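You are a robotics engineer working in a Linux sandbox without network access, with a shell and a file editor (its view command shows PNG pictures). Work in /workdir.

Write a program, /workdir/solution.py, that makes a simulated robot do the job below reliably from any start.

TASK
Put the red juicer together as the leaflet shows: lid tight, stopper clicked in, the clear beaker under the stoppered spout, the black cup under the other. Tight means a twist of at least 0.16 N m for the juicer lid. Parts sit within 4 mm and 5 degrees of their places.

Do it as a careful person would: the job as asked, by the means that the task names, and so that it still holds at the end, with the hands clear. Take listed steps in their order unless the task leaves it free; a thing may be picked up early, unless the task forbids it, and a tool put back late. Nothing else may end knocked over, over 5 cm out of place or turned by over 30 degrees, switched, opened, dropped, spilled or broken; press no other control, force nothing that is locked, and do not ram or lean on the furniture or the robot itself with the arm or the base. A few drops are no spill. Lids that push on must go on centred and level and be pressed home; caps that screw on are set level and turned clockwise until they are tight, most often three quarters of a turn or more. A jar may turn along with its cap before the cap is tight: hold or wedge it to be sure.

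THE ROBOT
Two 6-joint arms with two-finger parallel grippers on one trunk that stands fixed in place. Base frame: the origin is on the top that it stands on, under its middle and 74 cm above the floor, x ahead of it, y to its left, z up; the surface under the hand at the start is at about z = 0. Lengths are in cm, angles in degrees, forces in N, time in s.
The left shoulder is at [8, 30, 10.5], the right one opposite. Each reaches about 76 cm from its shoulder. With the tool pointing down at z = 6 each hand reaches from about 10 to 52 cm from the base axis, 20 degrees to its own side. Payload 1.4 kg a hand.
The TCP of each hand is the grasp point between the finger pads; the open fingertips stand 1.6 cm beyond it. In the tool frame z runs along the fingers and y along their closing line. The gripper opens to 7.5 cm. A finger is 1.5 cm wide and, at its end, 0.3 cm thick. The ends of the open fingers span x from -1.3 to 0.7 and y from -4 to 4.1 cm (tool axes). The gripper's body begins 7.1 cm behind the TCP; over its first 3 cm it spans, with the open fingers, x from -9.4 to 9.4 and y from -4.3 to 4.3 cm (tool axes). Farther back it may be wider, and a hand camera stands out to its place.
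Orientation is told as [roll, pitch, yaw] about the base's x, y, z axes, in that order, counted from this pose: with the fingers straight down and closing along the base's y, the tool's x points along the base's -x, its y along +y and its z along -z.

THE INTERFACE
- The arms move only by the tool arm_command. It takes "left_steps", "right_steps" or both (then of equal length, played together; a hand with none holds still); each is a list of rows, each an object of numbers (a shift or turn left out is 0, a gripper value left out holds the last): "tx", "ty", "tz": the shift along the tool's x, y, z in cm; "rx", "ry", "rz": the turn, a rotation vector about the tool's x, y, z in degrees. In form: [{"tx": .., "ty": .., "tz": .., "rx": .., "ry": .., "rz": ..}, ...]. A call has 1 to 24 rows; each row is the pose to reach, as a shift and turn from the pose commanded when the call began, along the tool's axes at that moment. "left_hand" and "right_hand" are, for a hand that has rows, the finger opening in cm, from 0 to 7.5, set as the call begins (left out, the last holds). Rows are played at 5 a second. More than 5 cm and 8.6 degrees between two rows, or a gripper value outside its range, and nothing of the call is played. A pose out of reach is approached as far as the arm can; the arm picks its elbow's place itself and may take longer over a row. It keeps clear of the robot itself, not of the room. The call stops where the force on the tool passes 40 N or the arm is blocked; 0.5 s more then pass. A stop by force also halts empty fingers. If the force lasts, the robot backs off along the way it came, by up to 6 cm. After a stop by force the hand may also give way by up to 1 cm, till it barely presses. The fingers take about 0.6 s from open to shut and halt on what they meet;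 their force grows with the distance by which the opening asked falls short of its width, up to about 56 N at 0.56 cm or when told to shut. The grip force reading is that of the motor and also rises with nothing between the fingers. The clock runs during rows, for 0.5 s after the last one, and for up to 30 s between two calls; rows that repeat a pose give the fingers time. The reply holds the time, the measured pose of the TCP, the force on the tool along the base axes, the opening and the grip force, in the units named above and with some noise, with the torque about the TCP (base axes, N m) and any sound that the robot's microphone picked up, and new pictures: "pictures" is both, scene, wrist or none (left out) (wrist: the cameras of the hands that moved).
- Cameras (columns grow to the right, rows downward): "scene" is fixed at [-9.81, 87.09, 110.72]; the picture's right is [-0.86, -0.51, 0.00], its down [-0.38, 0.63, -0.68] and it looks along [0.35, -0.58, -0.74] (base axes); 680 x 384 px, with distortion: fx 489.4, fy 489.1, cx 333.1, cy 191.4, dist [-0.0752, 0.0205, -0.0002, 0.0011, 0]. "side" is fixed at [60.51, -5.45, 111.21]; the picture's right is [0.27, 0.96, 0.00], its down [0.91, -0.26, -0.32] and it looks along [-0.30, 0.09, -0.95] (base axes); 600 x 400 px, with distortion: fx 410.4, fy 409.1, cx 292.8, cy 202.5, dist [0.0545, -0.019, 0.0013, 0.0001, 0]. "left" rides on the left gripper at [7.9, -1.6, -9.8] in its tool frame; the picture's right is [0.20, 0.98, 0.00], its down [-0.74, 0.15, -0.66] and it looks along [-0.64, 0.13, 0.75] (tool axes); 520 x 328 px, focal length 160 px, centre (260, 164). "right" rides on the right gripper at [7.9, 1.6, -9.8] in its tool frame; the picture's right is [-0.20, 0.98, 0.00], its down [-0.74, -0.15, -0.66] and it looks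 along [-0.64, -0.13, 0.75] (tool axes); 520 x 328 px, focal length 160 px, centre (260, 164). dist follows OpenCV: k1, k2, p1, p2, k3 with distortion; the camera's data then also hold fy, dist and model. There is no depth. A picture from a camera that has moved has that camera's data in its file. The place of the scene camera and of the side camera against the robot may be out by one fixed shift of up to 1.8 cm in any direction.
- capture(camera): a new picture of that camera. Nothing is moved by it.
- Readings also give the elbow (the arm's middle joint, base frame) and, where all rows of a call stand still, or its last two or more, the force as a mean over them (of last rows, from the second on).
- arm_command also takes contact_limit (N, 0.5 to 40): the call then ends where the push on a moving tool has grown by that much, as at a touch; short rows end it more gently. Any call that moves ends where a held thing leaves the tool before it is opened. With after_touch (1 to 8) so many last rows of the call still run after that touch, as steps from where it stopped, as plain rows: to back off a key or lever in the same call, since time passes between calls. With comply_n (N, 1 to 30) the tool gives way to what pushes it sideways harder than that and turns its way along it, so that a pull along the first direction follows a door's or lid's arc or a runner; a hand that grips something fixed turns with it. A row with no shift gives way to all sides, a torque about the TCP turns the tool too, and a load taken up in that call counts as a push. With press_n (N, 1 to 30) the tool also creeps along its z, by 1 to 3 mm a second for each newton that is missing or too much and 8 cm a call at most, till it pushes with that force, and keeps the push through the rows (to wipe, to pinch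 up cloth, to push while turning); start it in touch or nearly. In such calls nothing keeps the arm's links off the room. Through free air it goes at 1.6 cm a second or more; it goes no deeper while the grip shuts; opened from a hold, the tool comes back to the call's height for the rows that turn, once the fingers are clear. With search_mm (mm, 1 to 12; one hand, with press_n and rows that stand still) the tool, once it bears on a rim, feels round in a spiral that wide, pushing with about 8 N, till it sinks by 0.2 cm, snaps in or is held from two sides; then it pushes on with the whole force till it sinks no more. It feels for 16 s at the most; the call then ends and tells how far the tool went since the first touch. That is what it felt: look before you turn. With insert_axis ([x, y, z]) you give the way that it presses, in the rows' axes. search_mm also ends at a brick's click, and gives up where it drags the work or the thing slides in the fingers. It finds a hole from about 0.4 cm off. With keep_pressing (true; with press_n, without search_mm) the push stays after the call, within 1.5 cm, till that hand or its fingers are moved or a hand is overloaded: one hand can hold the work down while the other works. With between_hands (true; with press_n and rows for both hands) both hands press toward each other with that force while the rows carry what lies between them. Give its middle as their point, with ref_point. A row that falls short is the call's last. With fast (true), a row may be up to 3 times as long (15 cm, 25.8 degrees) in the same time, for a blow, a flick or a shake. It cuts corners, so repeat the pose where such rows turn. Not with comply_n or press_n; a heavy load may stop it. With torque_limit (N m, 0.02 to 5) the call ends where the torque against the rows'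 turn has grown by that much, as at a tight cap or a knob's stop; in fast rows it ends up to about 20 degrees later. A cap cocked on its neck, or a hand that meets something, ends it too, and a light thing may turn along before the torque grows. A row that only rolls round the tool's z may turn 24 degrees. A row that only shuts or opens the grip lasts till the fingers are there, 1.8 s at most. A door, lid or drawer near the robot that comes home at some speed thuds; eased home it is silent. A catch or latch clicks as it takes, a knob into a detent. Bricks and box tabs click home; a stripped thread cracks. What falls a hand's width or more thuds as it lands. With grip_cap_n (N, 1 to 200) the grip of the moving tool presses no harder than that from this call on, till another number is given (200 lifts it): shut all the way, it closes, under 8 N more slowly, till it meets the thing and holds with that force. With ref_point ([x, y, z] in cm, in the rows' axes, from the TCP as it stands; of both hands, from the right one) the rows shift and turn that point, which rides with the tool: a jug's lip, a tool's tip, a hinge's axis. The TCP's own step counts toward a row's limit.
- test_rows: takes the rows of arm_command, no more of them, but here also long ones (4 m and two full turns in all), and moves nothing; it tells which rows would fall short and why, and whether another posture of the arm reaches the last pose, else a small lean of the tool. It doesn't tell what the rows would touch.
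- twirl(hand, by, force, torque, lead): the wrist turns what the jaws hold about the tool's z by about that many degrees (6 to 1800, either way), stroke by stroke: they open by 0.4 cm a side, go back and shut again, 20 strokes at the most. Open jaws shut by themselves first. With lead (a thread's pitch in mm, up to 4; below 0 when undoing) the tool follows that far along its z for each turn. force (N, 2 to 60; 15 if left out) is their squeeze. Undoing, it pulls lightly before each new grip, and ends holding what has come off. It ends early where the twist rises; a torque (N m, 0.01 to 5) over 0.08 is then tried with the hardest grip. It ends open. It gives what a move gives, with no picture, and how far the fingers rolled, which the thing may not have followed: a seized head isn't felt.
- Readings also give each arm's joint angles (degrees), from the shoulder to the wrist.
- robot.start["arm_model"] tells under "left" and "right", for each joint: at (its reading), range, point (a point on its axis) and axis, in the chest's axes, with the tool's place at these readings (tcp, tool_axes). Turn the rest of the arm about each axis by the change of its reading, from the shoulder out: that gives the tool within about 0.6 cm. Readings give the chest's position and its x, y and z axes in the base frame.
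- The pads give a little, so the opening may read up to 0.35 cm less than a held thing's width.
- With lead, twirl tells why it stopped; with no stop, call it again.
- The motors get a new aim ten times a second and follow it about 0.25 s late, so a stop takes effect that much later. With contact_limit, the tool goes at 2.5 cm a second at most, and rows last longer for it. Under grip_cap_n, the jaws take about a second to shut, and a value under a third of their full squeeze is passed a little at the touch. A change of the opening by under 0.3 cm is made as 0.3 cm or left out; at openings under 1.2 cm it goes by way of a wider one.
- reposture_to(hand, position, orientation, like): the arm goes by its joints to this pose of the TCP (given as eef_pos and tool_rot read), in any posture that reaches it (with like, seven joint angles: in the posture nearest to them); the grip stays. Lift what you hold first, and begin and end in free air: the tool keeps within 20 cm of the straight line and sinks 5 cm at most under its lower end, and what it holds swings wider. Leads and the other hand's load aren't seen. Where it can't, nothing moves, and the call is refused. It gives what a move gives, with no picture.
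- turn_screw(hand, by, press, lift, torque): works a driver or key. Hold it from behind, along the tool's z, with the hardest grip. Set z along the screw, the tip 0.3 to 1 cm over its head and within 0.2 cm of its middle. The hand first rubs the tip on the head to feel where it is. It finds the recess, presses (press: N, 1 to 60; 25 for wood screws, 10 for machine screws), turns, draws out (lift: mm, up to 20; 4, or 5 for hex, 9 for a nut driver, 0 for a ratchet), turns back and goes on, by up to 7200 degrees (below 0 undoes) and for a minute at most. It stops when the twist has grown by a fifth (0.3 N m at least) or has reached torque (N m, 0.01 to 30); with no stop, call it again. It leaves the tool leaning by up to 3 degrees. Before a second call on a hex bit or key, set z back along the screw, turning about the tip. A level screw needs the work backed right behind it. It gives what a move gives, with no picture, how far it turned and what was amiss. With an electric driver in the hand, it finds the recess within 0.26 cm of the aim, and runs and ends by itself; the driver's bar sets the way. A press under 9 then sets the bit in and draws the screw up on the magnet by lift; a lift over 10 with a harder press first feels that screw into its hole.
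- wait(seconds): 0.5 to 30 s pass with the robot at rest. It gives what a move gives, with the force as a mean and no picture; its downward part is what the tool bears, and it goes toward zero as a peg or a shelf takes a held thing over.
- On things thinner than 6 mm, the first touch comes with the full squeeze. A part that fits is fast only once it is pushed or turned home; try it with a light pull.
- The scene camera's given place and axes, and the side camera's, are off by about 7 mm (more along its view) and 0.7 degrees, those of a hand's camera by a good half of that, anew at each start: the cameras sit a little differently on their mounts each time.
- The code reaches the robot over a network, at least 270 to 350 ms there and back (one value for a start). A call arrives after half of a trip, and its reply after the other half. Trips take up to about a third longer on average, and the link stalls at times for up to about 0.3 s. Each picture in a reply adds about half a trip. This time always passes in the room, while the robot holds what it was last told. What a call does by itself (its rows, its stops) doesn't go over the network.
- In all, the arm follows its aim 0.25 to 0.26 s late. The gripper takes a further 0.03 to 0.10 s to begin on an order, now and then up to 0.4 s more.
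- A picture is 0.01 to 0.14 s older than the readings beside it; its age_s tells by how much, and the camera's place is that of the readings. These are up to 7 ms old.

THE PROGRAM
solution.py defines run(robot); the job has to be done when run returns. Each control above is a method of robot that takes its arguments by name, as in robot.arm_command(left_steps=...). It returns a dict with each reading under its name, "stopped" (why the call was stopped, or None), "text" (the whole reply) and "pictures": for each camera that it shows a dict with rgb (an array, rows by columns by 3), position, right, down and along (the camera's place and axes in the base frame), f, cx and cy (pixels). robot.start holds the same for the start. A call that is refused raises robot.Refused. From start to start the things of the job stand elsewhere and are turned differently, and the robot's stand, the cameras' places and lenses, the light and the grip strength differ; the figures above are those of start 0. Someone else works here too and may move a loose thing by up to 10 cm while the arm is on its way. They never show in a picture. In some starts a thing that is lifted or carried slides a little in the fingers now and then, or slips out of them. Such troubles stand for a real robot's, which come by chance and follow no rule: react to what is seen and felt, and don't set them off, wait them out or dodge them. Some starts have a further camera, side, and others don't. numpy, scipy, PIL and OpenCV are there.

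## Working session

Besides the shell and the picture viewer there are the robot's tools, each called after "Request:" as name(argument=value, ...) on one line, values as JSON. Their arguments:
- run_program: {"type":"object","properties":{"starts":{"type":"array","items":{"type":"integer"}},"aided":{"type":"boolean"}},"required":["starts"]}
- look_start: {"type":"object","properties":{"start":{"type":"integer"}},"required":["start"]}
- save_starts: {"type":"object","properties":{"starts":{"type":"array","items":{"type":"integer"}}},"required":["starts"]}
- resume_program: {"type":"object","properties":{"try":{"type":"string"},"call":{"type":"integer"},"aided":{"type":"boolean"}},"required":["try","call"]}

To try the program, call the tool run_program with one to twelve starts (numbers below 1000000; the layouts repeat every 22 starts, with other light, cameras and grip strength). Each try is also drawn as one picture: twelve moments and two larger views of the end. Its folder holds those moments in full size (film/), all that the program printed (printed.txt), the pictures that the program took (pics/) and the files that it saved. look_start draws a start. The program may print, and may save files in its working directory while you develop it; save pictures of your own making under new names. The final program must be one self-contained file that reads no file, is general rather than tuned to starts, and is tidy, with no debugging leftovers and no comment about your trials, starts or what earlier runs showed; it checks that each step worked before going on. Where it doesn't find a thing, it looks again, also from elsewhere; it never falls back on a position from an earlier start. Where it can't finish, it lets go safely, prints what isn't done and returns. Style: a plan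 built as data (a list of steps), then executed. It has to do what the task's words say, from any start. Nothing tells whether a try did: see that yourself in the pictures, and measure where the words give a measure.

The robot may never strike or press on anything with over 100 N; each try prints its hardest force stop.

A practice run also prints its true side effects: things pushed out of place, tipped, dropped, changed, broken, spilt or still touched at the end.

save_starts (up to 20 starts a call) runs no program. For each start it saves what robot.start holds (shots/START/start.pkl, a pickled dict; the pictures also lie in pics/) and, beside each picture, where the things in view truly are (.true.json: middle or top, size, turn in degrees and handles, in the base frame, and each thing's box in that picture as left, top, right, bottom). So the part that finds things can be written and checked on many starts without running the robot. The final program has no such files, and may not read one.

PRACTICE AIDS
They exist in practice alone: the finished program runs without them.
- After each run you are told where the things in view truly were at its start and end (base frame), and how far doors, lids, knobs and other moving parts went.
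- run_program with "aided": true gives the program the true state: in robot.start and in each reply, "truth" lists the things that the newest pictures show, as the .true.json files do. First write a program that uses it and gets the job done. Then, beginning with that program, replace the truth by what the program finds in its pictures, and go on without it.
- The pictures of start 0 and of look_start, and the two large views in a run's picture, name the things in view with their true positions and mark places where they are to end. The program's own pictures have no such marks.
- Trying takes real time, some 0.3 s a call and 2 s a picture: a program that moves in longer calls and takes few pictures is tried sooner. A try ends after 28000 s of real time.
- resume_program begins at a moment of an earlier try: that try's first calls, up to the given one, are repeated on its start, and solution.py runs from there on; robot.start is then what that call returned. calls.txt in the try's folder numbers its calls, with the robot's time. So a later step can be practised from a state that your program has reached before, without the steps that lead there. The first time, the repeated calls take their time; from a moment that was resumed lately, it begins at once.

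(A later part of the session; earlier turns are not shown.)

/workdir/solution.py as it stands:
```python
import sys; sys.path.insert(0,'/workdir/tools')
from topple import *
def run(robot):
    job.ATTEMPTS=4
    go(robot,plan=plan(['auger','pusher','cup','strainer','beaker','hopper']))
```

```bash
cd /workdir; cat src/header.txt src/geometry.py src/parts.py; cat tools/build.py
```

```text
"""Put the red juicer together, and stand the beaker and the cup under its spouts.

The parts are found in the pictures by their outlines, and followed in one Kalman filter that
also learns how the arms and the cameras are off.  The job itself is the list PLAN at the end.
"""
import copy
from contextlib import suppress
from dataclasses import dataclass, replace
from functools import cache, cached_property, partial, reduce
from itertools import chain as in_turn, cycle, islice, pairwise, product

import cv2
import numpy as np
from scipy import ndimage
from scipy.linalg import block_diag
from scipy.sparse.csgraph import dijkstra
from scipy.spatial import ConvexHull, cKDTree
from scipy.spatial.distance import cdist
from scipy.spatial.transform import Rotation
import numpy as np
from scipy.spatial import ConvexHull
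from scipy.spatial.transform import Rotation
# --- cut ---

# ----------------------------------------------------------------------------------------
# Poses and solids.  Lengths are in cm; a pose is a 4 x 4 matrix.
# ----------------------------------------------------------------------------------------

UP = np.array([0.0, 0.0, 1.0])
TOOL_DOWN = np.diag([-1.0, 1.0, -1.0])


def rotation(vector):
    """The matrix of a rotation vector in radians."""
    return Rotation.from_rotvec(vector).as_matrix()


def euler(order, *degrees):
    """Rotation matrices from turns about the named axes; the angles may be arrays."""
    angles = np.stack(np.broadcast_arrays(*degrees), axis=-1)
    matrices = Rotation.from_euler(order, angles.reshape(-1, len(order)), degrees=True).as_matrix()
    return matrices.reshape(*angles.shape[:-1], 3, 3)


def turn_of(matrix):
    """The rotation vector, in radians, of a rotation matrix or pose."""
    return Rotation.from_matrix(matrix[..., :3, :3]).as_rotvec()


def pose(position=(0, 0, 0), axes=np.eye(3)):
    """A pose, or an array of them."""
    result = np.zeros((*np.broadcast_shapes(np.shape(position)[:-1], np.shape(axes)[:-2]), 4, 4))
    result[..., :3, :3], result[..., :3, 3], result[..., 3, 3] = axes, position, 1
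    return result


def standing(x=0.0, y=0.0, z=0.0, yaw=0.0):
    return pose(np.stack(np.broadcast_arrays(x, y, z), axis=-1), euler("z", yaw))


def inverse(frame):
    return pose(-frame[:3, :3].T @ frame[:3, 3], frame[:3, :3].T)


def apply(frame, points):
    """The points carried by a pose, or by each of an array of poses."""
    origin = frame[:3, 3] if frame.ndim == 2 else frame[..., None, :3, 3]
    return np.asarray(points) @ np.swapaxes(frame[..., :3, :3], -1, -2) + origin


def nudged(frame, twist):
    """The pose shifted by twist[:3] and turned about its origin by twist[3:], in world axes."""
    return pose(frame[:3, 3] + twist[:3], rotation(twist[3:]) @ frame[:3, :3])


def twisted(frame, twist):
    """The pose shifted by twist[:3] and turned about its origin by twist[3:], in its own axes."""
    return frame @ pose(twist[:3], rotation(twist[3:]))


def adjoint(frame):
    """The matrix that takes a twist from a frame's own axes and origin to its parent's."""
    axes = frame[:3, :3]
    return np.block([[axes, np.cross(frame[:3, 3], axes.T).T], [np.zeros((3, 3)), axes]])


def spreads(shift, turn):
    """Standard deviations of a twist, from cm and degrees."""
    return np.r_[np.broadcast_to(shift, 3), np.radians(np.broadcast_to(turn, 3))]


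def twist_between(start, end):
    return np.r_[end[:3, 3] - start[:3, 3], turn_of(end[:3, :3] @ start[:3, :3].T)]


def shifted(frame, shift):
    return pose(frame[..., :3, 3] + shift, frame[..., :3, :3])


def yaw_of(frame):
    return np.degrees(np.arctan2(frame[1, 0] - frame[0, 1], frame[0, 0] + frame[1, 1]))


def tilt_of(frame):
    return np.degrees(np.arccos(np.clip(frame[2, 2], -1, 1)))


def is_toppled(frame):
    return tilt_of(frame) > 45


def wrapped(degrees, period=360):
    return (degrees + period / 2) % period - period / 2


def unit(vectors):
    return vectors / np.maximum(np.linalg.norm(vectors, axis=-1, keepdims=True), 1e-9)


def along_lines(starts, ends, spacing):
    """Points spread over line segments, and the direction of the segment at each."""
    counts = np.round(np.linalg.norm(ends - starts, axis=1) / spacing + 0.25).astype(int)
    line = np.repeat(np.arange(len(counts)), counts)
    share = (np.arange(len(line)) - (np.cumsum(counts) - counts)[line] + 0.5) / counts[line]
    spans = (ends - starts)[line]
    return starts[line] + share[:, None] * spans, unit(spans)


def circle(radius, height, spacing):
    count = max(8, int(2 * np.pi * radius / spacing))
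    turns = (np.arange(count) + 0.5) * 2 * np.pi / count
    return np.c_[radius * np.cos(turns), radius * np.sin(turns), np.full(count, height)]


def thinned(points, spacing):
    """One of the points for each cell of a grid."""
    return points[np.unique(np.floor(points / spacing), axis=0, return_index=True)[1]]


class Lathe:
    """A surface of revolution about the z axis of a frame, from (radius, height) pairs.

    rough is how far the true edges may lie from its own.
    """

    def __init__(self, paint, *profile, frame=np.eye(4), rough=0.0):
        self.paint, self.frame, self.rough = paint, frame, rough
        self.round = np.array_equal(frame, np.eye(4))
        self.profile = np.array(profile, float)
        self.r0, self.z0 = self.profile[:-1].T
        self.dr, self.dz = np.diff(self.profile, axis=0).T
        self.dz = np.where(np.abs(self.dz) < 1e-3, 1e-3, self.dz)
        self.slope = self.dr / self.dz
        turns = np.radians(np.arange(0, 360, 15))
        self.corners = apply(frame, [(r * np.cos(a), r * np.sin(a), z) for r, z in profile for a in turns])

    def hits(self, eye, rays):
        """Distances along the rays to each crossing, one column for each possible one."""
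        eye, rays = apply(inverse(self.frame), eye), rays @ self.frame[:3, :3]
        radius, growth = self.r0 + self.slope * (eye[2] - self.z0), rays[:, 2:] * self.slope
        a = (rays[:, :2] ** 2).sum(1, keepdims=True) - growth ** 2
        b = (rays[:, :2] @ eye[:2])[:, None] - radius * growth
        with np.errstate(invalid="ignore", divide="ignore"):
            root = np.sqrt(b * b - a * (eye[:2] @ eye[:2] - radius ** 2))
            reach = np.stack([(-b - root) / a, (-b + root) / a], axis=1)
            share = (eye[2] + reach * rays[:, 2, None, None] - self.z0) / self.dz
            reach = np.where((share >= 0) & (share <= 1) & (reach > 0), reach, np.inf)
        return reach.reshape(len(rays), 2 * len(self.dz))

    def outline(self, eye, spacing):
        """Points and tangents of the rims, and of the flanks as seen from the eye."""
        eye = apply(inverse(self.frame), eye)
        points, tangents = [], []
        for radius, height in np.unique(self.profile[self.profile[:, 0] > 0], axis=0):
            points.append(circle(radius, height, spacing))
            tangents.append(points[-1][:, [1, 0, 2]] * (-1 / radius, 1 / radius, 0))
        cosine = (self.r0 + self.slope * (eye[2] - self.z0)) / max(np.hypot(*eye[:2]), 1e-6)
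        seen = np.abs(cosine) < 1
        for side in (-1, 1):
            turns = np.arctan2(eye[1], eye[0]) + side * np.arccos(cosine[seen])
            ends = [np.c_[r * np.cos(turns), r * np.sin(turns), z]
                    for r, z in (self.profile[:-1][seen].T, self.profile[1:][seen].T)]
            flank = along_lines(*ends, spacing)
            points.append(flank[0])
            tangents.append(flank[1])
        return apply(self.frame, np.vstack(points)), np.vstack(tangents) @ self.frame[:3, :3].T

    def surface(self, spacing):
        section = np.vstack([self.profile, along_lines(self.profile[:-1], self.profile[1:], spacing)[0]])
        return apply(self.frame, np.vstack([circle(radius, height, spacing) for radius, height in section]))


class Hull:
    """The convex hull of some points."""

    def __init__(self, paint, corners):
        self.paint, self.corners, self.rough = paint, np.array(corners, float), 0.0
        self.round = np.abs(self.corners[:, :2].mean(0)).max() < 0.01
        hull = ConvexHull(self.corners)
        self.facets, self.planes = hull.equations, np.unique(hull.equations.round(7), axis=0)
        self.triangles = self.corners[hull.simplices]
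        self.edges = np.array([(facet, other, *np.delete(hull.simplices[facet], k))
                               for facet, others in enumerate(hull.neighbors)
                               for k, other in enumerate(others) if facet < other])

    def hits(self, eye, rays):
        rate = rays @ self.planes[:, :3].T
        reach = -(self.planes[:, :3] @ eye + self.planes[:, 3]) / np.where(rate == 0, 1e-12, rate)
        enter = np.where(rate < 0, reach, -np.inf).max(1)
        leave = np.where(rate >= 0, reach, np.inf).min(1)
        return np.where((enter < leave) & (enter > 0), enter, np.inf)[:, None]

    def outline(self, eye, spacing):
        facing = self.facets[:, :3] @ eye + self.facets[:, 3] > 0
        edges = self.edges[facing[self.edges[:, 0]] != facing[self.edges[:, 1]]]
        return along_lines(self.corners[edges[:, 2]], self.corners[edges[:, 3]], spacing)

    def surface(self, spacing):
        points = [self.corners]
        for a, b, c in self.triangles:
            count = int(max(np.linalg.norm(b - a), np.linalg.norm(c - a)) / spacing) + 2
            shares = np.linspace(0, 1, count)[:, None]
            points.append(along_lines(a + shares * (b - a), a + shares * (c - a), spacing)[0])
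        return np.vstack(points)


def box(paint, xs, ys, zs, yaw=0):
    corners = np.array([(x, y, z) for x in xs for y in ys for z in zs], float)
    return Hull(paint, corners @ euler("z", yaw).T)


def rounded_prism(paint, power, *profile):
    """A solid whose sections are superellipses, from (half width, height) pairs."""
    turns = np.radians(np.arange(0, 360, 10))
    ring = np.c_[np.cos(turns), np.sin(turns)]
    ring /= ((np.abs(ring) ** power).sum(1) ** (1 / power))[:, None]
    return Hull(paint, [(*(half * point), z) for half, z in profile for point in ring])
from dataclasses import dataclass
from functools import cached_property
from scipy.spatial import cKDTree
from geometry import *
# --- cut ---

# ----------------------------------------------------------------------------------------
# The juicer's parts.  Each has its origin on its axis, at its foot.  On the base and the
# drum the post and its fork lie along +y, the juice spout along -x, the pulp spout along +x.
# ----------------------------------------------------------------------------------------


@dataclass(frozen=True)
class Paint:
    """Red, green and blue as shares of the table's brightness, and how widely they vary."""
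    colour: tuple
    shading: float          # in the logarithm of the brightness
    tinge: float            # in each colour's share of the brightness
    opacity: float = 1.0


BLACK, BROWN = Paint((0.25, 0.25, 0.25), 0.7, 0.1), Paint((0.31, 0.26, 0.23), 0.6, 0.1)
RED, ORANGE = Paint((0.55, 0.19, 0.19), 0.45, 0.42), Paint((0.62, 0.44, 0.24), 0.4, 0.22)
GREEN, STEEL = Paint((0.45, 0.7, 0.31), 0.45, 0.15), Paint((0.62, 0.64, 0.66), 0.6, 0.06)
MESH, TABLE = Paint((0.5, 0.46, 0.43), 0.35, 0.12), Paint((0.9, 0.9, 0.9), 0.25, 0.06)
SMOKE, HAZE = (Paint((0.69, 0.66, 0.635), 0.17, 0.028, opacity) for opacity in (0.14, 0.45))
FROST = Paint((0.8, 0.82, 0.81), 0.12, 0.022, 0.45)


@dataclass
class Grip:
    """A pinch across a knob (radius 0) or across the wall of a rim."""
    radius: float
    height: float
    width: float
    opening: float
    depth: float            # from the fingertips back to the pinched point
    force: float = 200.0
    flare: float = 0.0      # degrees by which the wall leans outward

    @property
    def point(self):
        """The pinched point, in the tool's axes."""
        return np.array([0.2, 0, FINGERTIP - self.depth])

    def poses(self, headings, tilt):
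        """Tool poses in the part's frame; a rim is pinched on either side of the heading."""
        axes = euler("y", -tilt) @ TOOL_DOWN
        sides = (-self.radius, self.radius) if self.radius else (0.0,)
        pinches = [pose((0, side, self.height), euler("x", -np.sign(side) * self.flare) @ axes) for side in sides]
        return np.concatenate([standing(yaw=headings) @ pinch @ pose(-self.point) for pinch in pinches])


class Part:
    """A shape to recognise and keep clear of; its look repeats every `period` degrees (0: round)."""

    def __init__(self, solids, grip=None, period=0):
        self.solids, self.grip, self.period = solids, grip, period
        points = thinned(np.vstack([solid.surface(0.15) for solid in solids]), 0.2)
        self.tree = cKDTree(points, leafsize=48, compact_nodes=False, balanced_tree=False)
        self.skin = thinned(points, 1.4)
        self.height, self.radius = points[:, 2].max(), np.hypot(*points[:, :2].T).max()
        self.middle = UP * self.height / 2
        self.span = np.linalg.norm(points - self.middle, axis=1).max()

    @cached_property
    def lying(self):
        """Its pose when it lies on its side, with its middle over the origin and its top toward +x."""
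        points = self.tree.data
        section = np.c_[np.hypot(*points[:, :2].T), points[:, 2]]
        faces = ConvexHull(np.vstack([section, section * (-1, 1)])).equations
        across, along, offset = max(faces[faces[:, 0] > 0.6], key=lambda face: face @ (0, points[:, 2].mean(), 1))
        return pose((-across * self.height / 2, 0, -offset), euler("y", np.degrees(np.arctan2(across, -along))))

    def resting(self, heading):
        """Its pose on the table's origin: lying toward a heading, or upright for None."""
        return np.eye(4) if heading is None else standing(yaw=heading) @ self.lying

    def at_rest(self, frame):
        """The pose of rest on the table that is nearest to a given pose."""
        if is_toppled(frame):
            heading = np.degrees(np.arctan2(frame[1, 2], frame[0, 2]))
            return standing(*apply(frame, self.middle)[:2]) @ self.resting(heading)
        return standing(*frame[:2, 3], 0, yaw_of(frame))


def ring(paint, inner, outer, bottom, top):
    return Lathe(paint, (inner, bottom), (outer, bottom), (outer, top), (inner, top), (inner, bottom))


def slab(paint, yaw, thickness, *section):
    """A plate that stands along a radius, from (radius, height) pairs."""
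    corners = [(radius, side * thickness / 2, height) for radius, height in section for side in (-1, 1)]
    return Hull(paint, corners @ euler("z", yaw).T)


FINGERTIP = 1.6
SOCKET = (-9.22, 0.0, 3.54)
PARTS = {
    "base": Part([
        rounded_prism(RED, 2.53, (5.95, 0), (6.15, 3), (6.15, 7), (5.89, 11.17)),
        rounded_prism(BLACK, 2.53, (5.89, 11.17), (5.85, 12.26), (5.65, 12.46), (2, 12.73)),
        Hull(BLACK, [(side * x, y, z) for side in (-1, 1) for x, y, z in
                     [(x, y, z) for x, y in ((1.19, 7.11), (1.42, 7.34), (1.42, 9.04), (1.19, 9.27))
                      for z in (0, 17.5)] + [(1.02, 7.51, 17.96), (1.02, 8.87, 17.96)]]),
        box(BLACK, (-1.12, 1.12), (5.5, 7.3), (0, 11.9)),
        box(BLACK, (-1.1, 1.1), (-6.39, -6), (2.54, 6.5)),
        Lathe(STEEL, (1.28, 12.86), (0.5, 12.96)),
        Lathe(STEEL, (0.5, 13), (0.5, 14.8), (0, 15.3), rough=1)], period=360),
    "drum": Part([
        ring(BLACK, 6.39, 6.54, 0, 0.74),
        Lathe(SMOKE, (6.39, 0.7), (6.39, 7.45)),
        Lathe(SMOKE, (6.15, 0.3), (6.15, 7.45), rough=1),
        Lathe(BLACK, (0, 6.2), (1.08, 6.2), (1.08, 10.78), (0, 10.78),
              frame=pose((0, 0, 1.16), euler("y", -90))),
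        Lathe(BLACK, (1.04, 2), (1.04, SOCKET[2]), (0, SOCKET[2]), frame=standing(SOCKET[0])),
        box(BLACK, (6.2, 10.36), (-1.61, 1.61), (0.19, 2.17)),
        box(BLACK, (1.59, 2.0), (6.1, 8.58), (0.31, 4.4)),
        box(BLACK, (-2.0, -1.59), (6.1, 8.58), (0.31, 4.4))],
        Grip(6.28, 6.5, 0.25, 2.4, 1.4), period=360),
    "wiper": Part([
        ring(BLACK, 5.53, 5.96, 0, 0.42), ring(BLACK, 3.07, 3.7, 0, 0.5), ring(BLACK, 4.24, 4.59, 3.8, 4.95),
        *(box(BLACK, (3.1, 5.6), (-0.3, 0.3), (0, 0.42), yaw) for yaw in range(45, 360, 90)),
        *(slab(BLACK, yaw, 0.57, (3.51, 0.5), (3.84, 0.5), (4.29, 3.9), (4.62, 3.9)) for yaw in range(45, 360, 90)),
        *(slab(GREEN, yaw, 0.3, (4.17, 0.4), (5.94, 0.4), (5.94, 3.5), (4.5, 4.2)) for yaw in (45, 225))],
        Grip(4.42, 4.55, 0.35, 2.0, 0.7), period=180),
    "strainer": Part([
        Lathe(ORANGE, (3.75, 4.54), (4.06, 4.54), (4.1, 6.28), (3.85, 6.28), (3.75, 4.54)),
        Lathe(ORANGE, (2.67, 0), (2.95, 0), (3.05, 0.77), (2.82, 0.77), (2.67, 0)),
        Lathe(MESH, (2.75, 0.7), (3.85, 4.55), rough=1)],
        Grip(3.96, 5.85, 0.25, 2.0, 0.7)),
    "auger": Part([
        Lathe(BROWN, (0, 0), (2.34, 0), (2.36, 0.45)),
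        Lathe(BROWN, (2.36, 0.45), (3.13, 5.06), (1.09, 6), rough=0.2),
        Lathe(BROWN, (1.09, 6), (1.06, 7.28), (0, 7.28))],
        Grip(0, 6.85, 2.15, 4.5, 0.8, 25)),
    "lid": Part([
        ring(BLACK, 6.8, 6.93, 0, 1.21),
        Lathe(HAZE, (6.7, 0), (6.7, 1.25), (2.49, 2), rough=1),
        Lathe(HAZE, (2.49, 2), (2.49, 7.41)),
        Lathe(SMOKE, (2.25, 2), (2.25, 7.41), rough=1),
        Lathe(SMOKE, (2.49, 5.05), (2.85, 5.05), (2.85, 5.4), (2.49, 5.4), rough=1)],
        Grip(0, 5.4, 5.7, 7.5, 1.3)),
    "hopper": Part([
        Lathe(RED, (2.7, 0), (2.87, 0), (2.87, 2.05), (5.38, 3.93), (5.5, 5.1), (5.3, 5.1), (5.2, 4.0),
              (2.6, 2.1), (2.7, 0))],
        Grip(5.37, 4.75, 0.2, 1.8, 0.7)),
    "pusher": Part([
        Lathe(BLACK, (0, 0), (1.9, 0), (2.09, 5.01), (2.43, 5.01), (2.43, 5.48), (1.32, 5.48), (1.26, 8.84),
              (0, 8.84))],
        Grip(0, 7.6, 2.55, 5.0, 1.3)),
    "stopper": Part([
        Lathe(GREEN, (0, 0), (0.65, 0), (0.65, 1.19), (1.15, 1.19), (1.15, 2.42), (0, 2.42))],
        Grip(0, 1.95, 2.3, 4.5, 0.7)),
    "beaker": Part([
        Lathe(FROST, (0, 0), (2.92, 0), (3.44, 10.5))],
        Grip(3.36, 9.7, 0.2, 2.0, 1.2, 30, flare=2.8)),
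    "cup": Part([
        Lathe(BLACK, (0, 0), (2.95, 0), (3.49, 10.47), (3.3, 10.47))],
        Grip(3.36, 9.7, 0.2, 2.0, 1.2, 30, flare=2.8)),
}
"""Concatenate src into one file: build.py [out]"""
import sys,ast,collections
ORDER='geometry parts kinematics planning belief vision finding hands cell handling job'.split()
body=''
for m in ORDER:
    body+='\n\n'+open('/workdir/src/%s.py'%m).read().split('# --- cut ---\n',1)[1].strip('\n')+'\n'
text=open('/workdir/src/header.txt').read().rstrip('\n')+'\n'+body
names=collections.Counter()
for n in ast.parse(text).body:
    if isinstance(n,(ast.FunctionDef,ast.ClassDef)): names[n.name]+=1
    elif isinstance(n,ast.Assign):
        for t in n.targets:
            for x in ast.walk(t):
                if isinstance(x,ast.Name): names[x.id]+=1
used=collections.Counter(x.id if isinstance(x,ast.Name) else x.attr for x in ast.walk(ast.parse(text)) if isinstance(x,(ast.Name,ast.Attribute)) and isinstance(x.ctx,ast.Load))
defs=[n.name for n in ast.walk(ast.parse(text)) if isinstance(n,(ast.FunctionDef,ast.ClassDef))]+list(names)+[(a.asname or a.name) for n in ast.parse(text).body if isinstance(n,(ast.Import,ast.ImportFrom)) for a in n.names]
print('dups',[k for k,v in names.items() if v>1],'unused',sorted({d for d in defs if not used[d] and not d.startswith('__')}),'lines',text.count('\n'),'long',sum(len(l)>120 for l in text.split('\n')))
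open(sys.argv[1] if len(sys.argv)>1 else '/workdir/solution.py','w').write(text)
```

```bash
cd /workdir; cat src/kinematics.py src/planning.py
```

```text
from parts import *
# --- cut ---

# ----------------------------------------------------------------------------------------
# The arms' build.  Joint angles are in degrees, six to an arm, from the shoulder out.
# ----------------------------------------------------------------------------------------

SIDES = {"left": 1, "right": -1}
JOINTS = [0, 1, 3, 4, 5, 6]         # the readings list a seventh joint, which is locked

# A finger in tool axes, with y counted outward from its pad: two convex pieces, and the
# edges of it that the hand's camera sees.
KNEE = [(0.68, 0, -1.2), (0.68, 0.68, -1.2), (-3.0, 0.1, -1.2), (-3.0, 0.4, -1.2)]
FINGER = ([(0.68, 0, 1.62), (0.68, 0.22, 1.62), (-0.4, 0, 1.62), (-0.4, 0.22, 1.62), *KNEE],
          [*KNEE, (0.7, 2.35, -5.15), (0.7, 0.5, -6.8), (0.7, 2.45, -6.8), (-8.6, 0.35, -6.6), (-8.6, 2.45, -6.8)])
FINGER_EDGES = np.array([[(0.66, 0.66, -1.0), (0.66, 0.24, 1.3)], [(0.7, 2.1, -4.75), (0.7, 0.8, -1.6)],
                         [(-1.6, -0.02, 0.3), (-5.0, 0.2, -3.4)], [(0.46, 0.17, 1.64), (0.46, 0.09, 1.64)]])
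HAND_CAMERA = np.array([7.85, -1.62, -9.85])


def beads(start, end, radius):
    """Spheres (x, y, z, radius) that stand in for a rod."""
    count = int(np.linalg.norm(np.subtract(end, start)) / radius) + 2
    return np.c_[np.linspace(start, end, count), np.full(count, radius)]


def carried(frames, spheres):
    points = apply(frames, spheres[:, :3])
    return np.concatenate([points, np.broadcast_to(spheres[:, 3:], (*points.shape[:-1], 1))], axis=-1)


FINGER_SPHERES = np.vstack([
    beads((0.54, 0.12, 1.47), (-0.3, 0.12, 1.47), 0.14), beads((0.46, 0.15, 1.1), (0.35, 0.33, -1.2), 0.25),
    beads((-0.5, 0.14, 1.15), (-2.7, 0.25, -1.3), 0.22), beads((-0.3, 0.22, 0.2), (-1.2, 0.3, -1.3), 0.3),
    beads((0.28, 0.38, -1.5), (0.25, 1.88, -5.1), 0.43), beads((0.25, 0.55, -2.2), (0.25, 0.9, -6.2), 0.45),
    beads((-2.8, 0.5, -1.9), (-8.0, 0.9, -6.2), 0.55), beads((-1.1, 0.6, -2.2), (-1.8, 1.3, -5.0), 0.7),
    beads((-0.4, 1.5, -5.9), (-7.8, 1.5, -6.4), 1.1)])
PALM_SPHERES = np.vstack(
    [beads((x, -3.2, -8.2), (x, 3.2, -8.2), 1.8) for x in (-1.1, -4.4, -7.6)]
    + [beads((-4.4, 0, -11), (-4.4, 0, -17), 3.5)])
MAST_SPHERES = np.vstack([beads((0, 0, 0), (0, 0, 1), 5.8), beads((0, 0, 6), (-11, 0, 37), 3.5),
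                          beads((-11, 0, 37), (-10, 0, 62), 5)])


class Chain:
    """An arm's kinematics: a turntable, three parallel hinges, a sideways hinge and a roll."""

    def __init__(self, side, start):
        model = start["arm_model"][side]
        chest = pose(start["chest position"], np.transpose(start["chest axes"]))
        self.mirror = np.array([SIDES[side], 1, 1, 1, SIDES[side], SIDES[side]])
        angles = np.radians(self.joints(model["at"]))
        points = apply(chest, model["point"])[JOINTS]
        roll_axis = chest[:3, :3] @ model["axis"][-1]
        wrist = points[5] + roll_axis * ((points[4] - points[5]) @ roll_axis)
        self.limits = np.sort(self.joints(np.transpose(model["range"])).T)
        self.foot = points[0] * (1, 1, 0)
        self.wrist = np.array(model["tool_axes"]) @ (chest[:3, :3].T @ (wrist - chest[:3, 3]) - model["tcp"])
        # In the arm's upright plane a point is the complex number reach + i * height.
        knots = (np.vstack([points[1:4], wrist]) - self.foot) @ (np.cos(angles[0]), -np.sin(angles[0]), 1j)
        self.shoulder, self.links = knots[0], np.diff(knots) * np.exp(1j * np.cumsum(angles[1:4]))
        camera = HAND_CAMERA * (1, SIDES[side], 1)
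        self.palm = np.vstack([PALM_SPHERES, beads((-1, 0, -12), camera, 1.0), np.r_[camera, 2.1]])
        self.column = np.vstack([beads(self.foot + 3 * UP, self.foot + 10 * UP, 5.0),
                                 beads(self.foot - (0, 8, 2.5), self.foot + (0, 8, -2.5), 4.5)])

    def joints(self, reading):
        """Joint angles as read, with those of the right arm counted like those of the left."""
        middle = np.array([0, 0, 0, 0, 90, 0])
        return middle + self.mirror * (np.asarray(reading)[..., JOINTS] - middle)

    def forward(self, joints):
        """The tool's pose, and the places of shoulder, elbow, forearm's end and wrist."""
        joints = np.asarray(joints, float)
        pitches = np.cumsum(joints[..., 1:4], axis=-1)
        plane = self.shoulder + np.cumsum(self.links * np.exp(-1j * np.radians(pitches)), axis=-1)
        plane = np.insert(plane, 0, self.shoulder, axis=-1)
        heading = euler("z", -joints[..., 0])
        knots = self.foot + plane.real[..., None] * heading[..., None, :, 0] + plane.imag[..., None] * UP
        axes = heading @ euler("YXZ", pitches[..., 2] - 180, joints[..., 4] - 90, joints[..., 5]) @ TOOL_DOWN
        return pose(knots[..., 3, :] - axes @ self.wrist, axes), knots

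    def solve(self, tools):
        """The joints for tool poses; out of reach, the elbow comes out straight."""
        wrist = tools[..., :3, 3] + tools[..., :3, :3] @ self.wrist - self.foot
        heading = np.degrees(np.arctan2(wrist[..., 1], wrist[..., 0]))
        turn = euler("z", -heading) @ tools[..., :3, :3] @ TOOL_DOWN
        pitch = np.pi + np.arctan2(turn[..., 0, 2], turn[..., 2, 2])
        lean = np.pi / 2 - np.arcsin(np.clip(turn[..., 1, 2], -1, 1))
        roll = np.arctan2(turn[..., 1, 0], turn[..., 1, 1])
        span = (np.hypot(wrist[..., 0], wrist[..., 1]) + 1j * wrist[..., 2]
                - self.shoulder - self.links[2] * np.exp(-1j * pitch))
        upper, fore = np.abs(self.links[:2])
        bend = np.arccos(np.clip((np.abs(span) ** 2 - upper ** 2 - fore ** 2) / (2 * upper * fore), -1, 1))
        elbow = bend + np.angle(self.links[1] / self.links[0])
        shoulder = np.angle((self.links[0] + self.links[1] * np.exp(-1j * elbow)) / span)
        angles = np.degrees([shoulder, elbow, pitch - shoulder - elbow, lean, roll])
        return np.stack([-heading, *angles], axis=-1)

    def leeway(self, joints):
        """Degrees left to the nearest joint limit or awkward posture."""
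        room = np.minimum(joints - self.limits[:, 0], self.limits[:, 1] - joints)
        wrist = self.forward(joints)[1][..., 3, :2] - self.foot[:2]
        awkward = [(joints[..., 2] - 25) / 2, room[..., 4] - 10, 3 * (np.linalg.norm(wrist, axis=-1) - 7)]
        return np.minimum(room.min(-1), np.min(awkward, axis=0))

    def axes(self, joints):
        """A point on each joint's axis, and the axis."""
        tool, knots = self.forward(joints)
        hinge = euler("z", -joints[0])[:, 1]
        sideways = euler("ZY", -joints[0], joints[1:4].sum() - 180)[:, 0]
        return np.vstack([self.foot, knots, knots[3]]), np.array([-UP, hinge, hinge, hinge, sideways, -tool[:3, 2]])

    def wrist_loads(self, joints):
        """The torque, in N m, that the hand's weight puts on each of the wrist's joints."""
        points, axes = self.axes(joints)
        hand, motor = apply(self.forward(joints)[0], (-3.5, 0, -8)), points[4] + 4 * axes[4]
        torques = np.cross(hand - points, -0.059 * UP) + np.cross(motor - points, -0.039 * UP)
        return (torques * axes).sum(1) * (0, 0, 0, 1, 1, 1)

    def hand_spheres(self, tools, opening):
        finger = FINGER_SPHERES + (0, opening / 2, 0, 0)
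        return carried(tools, np.vstack([finger, finger * (1, -1, 1, 1), self.palm]))

    def link_spheres(self, joints):
        knots = self.forward(joints)[1]
        motor = knots[..., 3, :] + 4 * euler("ZY", -joints[..., 0], joints[..., 1:4].sum(-1) - 180)[..., 0]
        points = np.concatenate([np.linspace(knots[..., 0, :], knots[..., 1, :], 6, axis=-2)[..., 1:, :],
                                 np.linspace(knots[..., 1, :], knots[..., 2, :], 7, axis=-2),
                                 motor[..., None, :]], axis=-2)
        radii = np.broadcast_to([4.5] * 4 + [6, 6.5, 6.5] + [4.8] * 5 + [4.2], points.shape[:-1])
        return np.concatenate([points, radii[..., None]], axis=-1)
from functools import cache, partial
from itertools import pairwise, product
from scipy.sparse.csgraph import dijkstra
from scipy.spatial.distance import cdist
from kinematics import *
# --- cut ---

# ----------------------------------------------------------------------------------------
# Free space, paths and the choice of grips.
# ----------------------------------------------------------------------------------------

FAR = 3.0                           # clearances are told up to here
HEADINGS = np.arange(0, 360, 10.0)
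TILTS = np.arange(10, 81, 5.0)
DETOURS = ((0, 5), (0, 12), (0, 20), (6, 1), (6, 8))        # so far back along the fingers, and so far up
SIDESTEPS = np.array(list(product((0, -1, 1), repeat=3)))


class Failure(Exception):
    """A step did not work out."""


def gaps(tree, points, radii):
    return tree.query(points, eps=0.05, distance_upper_bound=FAR + radii.max())[0] - radii


def cramp(rooms):
    """A cost that grows as the gaps to the obstacles close."""
    return (1.5 / np.maximum(rooms + 0.1, 0.1) - 1.5 / (FAR + 0.1)).sum(-1)


class Route:
    """The search for a way between two postures that keeps a margin, or as much room as there is near its ends."""

    def __init__(self, chain, clearances, ends, margin):
        self.chain, self.clearances, self.ends, self.margin = chain, clearances, np.array(ends), margin
        self.tools, self.rooms = chain.forward(self.ends)[0], clearances(self.ends)
        self.leeway = min(3, chain.leeway(self.ends).min() - 1)

    def free(self, postures):
        away = cdist(self.chain.forward(postures)[0][:, :3, 3], self.tools[:, :3, 3])
        needed = np.minimum(self.margin, (self.rooms - 0.25 + 0.15 * away[..., None]).min(1))
        return (self.clearances(postures) > needed).all(1) & (self.chain.leeway(postures) > self.leeway)

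    def passable(self, a, b):
        postures = np.linspace(a, b, int(np.abs(a - b).max() / 2) + 9)[1:-1]
        return all(self.free(postures[first::7]).all() for first in (3, 0, 6, 1, 5, 2, 4))

    def over_the_top(self):
        """The shortest way through a few postures above the ends, or None; legs are only tried when needed."""
        drawn = [shifted(self.tools @ pose(-back * UP), rise * UP) for back, rise in DETOURS]
        folded = [self.ends + (0, -lift, bend, 0, 0, 0) for lift, bend in ((12, 0), (25, 0), (25, 15), (40, 15))]
        raised = [self.ends * (1, 0, 0, 0, 1, 1) + (0, *angles, 0, 0) for angles in ((-40, 105, 60), (-25, 75, 65))]
        nodes = np.vstack([*self.chain.solve(np.array(drawn)), *folded, *raised])
        nodes = np.vstack([self.ends, nodes[self.free(nodes)]])
        lengths, passable = cdist(nodes, nodes) ** 1.1 + 30, cache(lambda a, b: self.passable(nodes[a], nodes[b]))
        while (before := dijkstra(lengths, indices=1, return_predecessors=True)[1])[0] >= 0:
            way = [0]
            while way[-1] != 1:
                way.append(before[way[-1]])
            blocked = next((leg for leg in pairwise(way) if not passable(*leg)), None)
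            if blocked is None:
                return list(nodes[way])
            lengths[blocked] = lengths[blocked[::-1]] = 0
        return None

    def extend(self, tree, target):
        """Add to a tree of ways the one that gets as near to a posture as it can; returns whether it got there."""
        way = tree[np.linalg.norm([way[-1] - target for way in tree], axis=1).argmin()]
        postures, count = np.linspace(way[-1], target, int(np.abs(way[-1] - target).max() / 1.5) + 3)[1:], 0
        while count < len(postures) and (free := self.free(postures[count:count + 6])).all():
            count += 6
        count += free.argmin()
        if count >= len(postures):
            tree.append([*way, target])
        elif count > 1:
            tree.append([*way, postures[count - 2]])
        return count >= len(postures)

    def by_exploring(self, rounds=250):
        """Grow a tree of ways from each end until the two meet; returns the straightened way, or None."""
        trees, random = [[[end]] for end in self.ends], np.random.default_rng(0)
        for own, other in [trees, trees[::-1]] * rounds:
            self.extend(own, own[random.integers(len(own))][-1] + random.normal(size=6) * random.uniform(3, 30))
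            if self.extend(other, own[-1][-1]):
                way, rest = [self.ends[0]], trees[0][-1][1:] + trees[1][-1][-2::-1]
                while rest:
                    skip = next((k for k in range(len(rest) - 1, 0, -1) if self.passable(way[-1], rest[k])), 0)
                    way, rest = way + [rest[skip]], rest[skip + 1:]
                return way
        return None


class Space:
    """What one arm has to keep clear of: the table, parts, clutter, the mast and the other arm."""

    def __init__(self, chain, parts, clutter, other_arm, mishaps):
        self.chain, self.parts, self.clutter, self.mishaps = chain, parts, clutter, mishaps
        self.robot = np.vstack([MAST_SPHERES + (0, 0, 0, 1), other_arm + (0, 0, 0, 3)])

    def gaps_to_things(self, spheres):
        """For each set of spheres, its narrowest gap to the clutter and to each part."""
        points, radii = spheres[..., :3], spheres[..., 3]
        rooms = [gaps(self.clutter, points, radii + 1.2).min(-1)]
        for name, frame in self.parts.items():
            part, local, room = PARTS[name], apply(inverse(frame), points), np.full(radii.shape, FAR)
            near = ((np.hypot(local[..., 0], local[..., 1]) < part.radius + FAR + radii)
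                    & (np.abs(local[..., 2] - part.height / 2) < part.height / 2 + FAR + radii))
            if near.any():
                room[near] = gaps(part.tree, local[near], radii[near])
            rooms.append(room.min(-1))
        return np.minimum(np.stack(rooms, axis=-1), FAR)

    def clearances(self, joints, opening, load=None):
        """For each posture, the gap to each obstacle; load is a held part's name and pose in the tool."""
        tools = self.chain.forward(joints)[0]
        hand = self.chain.hand_spheres(tools, opening)
        if load:
            skin = apply(load[1], PARTS[load[0]].skin)
            hand = np.concatenate([hand, carried(tools, np.insert(skin, 3, 0.4, axis=1))], axis=1)
        spheres = np.concatenate([hand, self.chain.link_spheres(joints)], axis=1)
        rooms = [(spheres[..., 2] - spheres[..., 3]).min(1)]
        for mine, theirs in ((spheres, self.robot), (hand, self.chain.column + (0, 0, 0, 1.6))):
            flat = mine.reshape(-1, 4)
            apart = (cdist(flat[:, :3], theirs[:, :3]) - theirs[:, 3]).min(1) - flat[:, 3]
            rooms.append(apart.reshape(len(mine), -1).min(1))
        return np.c_[np.minimum(np.transpose(rooms), FAR), self.gaps_to_things(spheres)]

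    def strain(self, tools, opening, least=0.2, load=None):
        """How cramped each series of tool poses is for the arm; infinite where it cannot be played."""
        joints = self.chain.solve(tools)
        leeway = self.chain.leeway(joints).min(1)
        cost = np.where(leeway > 4, (np.maximum(30 - leeway, 0) / 12) ** 2, np.inf)
        for mishap in self.mishaps:
            apart = ((tools - mishap)[..., :3, :] * (3, 3, 3, 0.25)) ** 2
            cost += 5 * np.exp(-apart.sum((-1, -2)).min(1) / 2)
        rooms = np.full((len(tools), len(self.parts) + 4), FAR)
        for postures in np.swapaxes(joints, 0, 1):
            live = np.isfinite(cost) & (rooms.min(1) > least)
            if live.any():
                rooms[live] = np.minimum(rooms[live], self.clearances(postures[live], opening, load))
        return np.where(rooms.min(1) > least, cost + cramp(rooms), np.inf)

    def escape(self, posture, clearances):
        """Postures that lead in small steps from a cramped one to where there is more room."""
        steps, shifts = [posture], np.outer((0.5, 1), SIDESTEPS).reshape(2, -1, 3)
        for _ in range(12):
            options = self.chain.solve(shifted(self.chain.forward(steps[-1])[0], shifts))
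            halfway, whole = (cramp(clearances(postures)) for postures in options)
            cost = halfway + whole + np.maximum(12 - self.chain.leeway(options[1]), 0)
            if cost.min() > cost[0] - 0.03:
                break
            steps.append(options[1, cost.argmin()])
        return steps

    def path(self, start, goal, opening, load=None):
        """Postures that lead from start to goal along straight lines of the joints, or None."""
        clearances = partial(self.clearances, opening=opening, load=load)
        for margin in (2.9, 1.7):
            if way := Route(self.chain, clearances, (start, goal), margin).over_the_top():
                return way
        first, last = self.escape(start, clearances), self.escape(goal, clearances)
        for margin in (1.7, 0.9, 0.4):
            route = Route(self.chain, clearances, (first[-1], last[-1]), margin)
            if way := route.over_the_top() or route.by_exploring():
                return [*first[:-1], *way, *last[-2::-1]]
        return None

    def strains(self, name, frame, way, opening, least):
        """The strain of each grip on a part that moves from a pose along a straight way."""
        result = np.full(awkwardness(name).shape, np.inf)
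        usable = np.broadcast_to(np.isfinite(awkwardness(name)).any(-1, keepdims=True), result.shape)
        tools = shifted(frame @ grips(name)[usable][:, None], np.linspace(0, 1, 3)[:, None] * way)
        result[usable] = self.strain(tools, opening, least)
        return result


@cache
def grips(name):
    """Tool poses on a part, by tilt, side of the rim and heading."""
    return np.array([PARTS[name].grip.poses(HEADINGS, tilt) for tilt in TILTS]).reshape(len(TILTS), -1, len(HEADINGS), 4, 4)


@cache
def awkwardness(name):
    """A cost for each grip: infinite where the open hand would meet the part itself or the table under it."""
    part = PARTS[name]
    finger = FINGER_SPHERES + (0, part.grip.opening / 2, 0, 0)
    camera = np.c_[HAND_CAMERA * [(1, 1, 1), (1, -1, 1)], (2.1, 2.1)]
    spheres = carried(grips(name), np.vstack([finger, finger * (1, -1, 1, 1), PALM_SPHERES, camera]))
    room = np.minimum(gaps(part.tree, spheres[..., :3], spheres[..., 3]).min(-1), 0.6)
    above_table = (spheres[..., 2] - spheres[..., 3]).min(-1)
    return np.where((room > 0.05) & (above_table > 0.5), 5 * (0.6 - room) + TILTS[:, None, None] / 40, np.inf)


def turned(strains, degrees):
    """The strains of the same grips once the part is turned about its axis."""
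    return np.roll(strains, -round(degrees / HEADINGS[1]), axis=-1)


def fitting_turns(name):
    """The turns about its own axis that leave a part as it was."""
    return np.arange(0, 360, PARTS[name].period or HEADINGS[1])


def best_grip(name, pickings, placings=None):
    """Of strains by hand for taking and for leaving a part: the least sum, its hand and its grip."""
    options = []
    for hand, picking in pickings.items():
        placing = np.min([turned(placings[hand], turn) for turn in fitting_turns(name)], axis=0) if placings else 0
        total = picking + placing + awkwardness(name)
        options.append((total.min(), hand, grips(name)[np.unravel_index(total.argmin(), total.shape)]))
    return min(options, key=lambda option: option[0])
```

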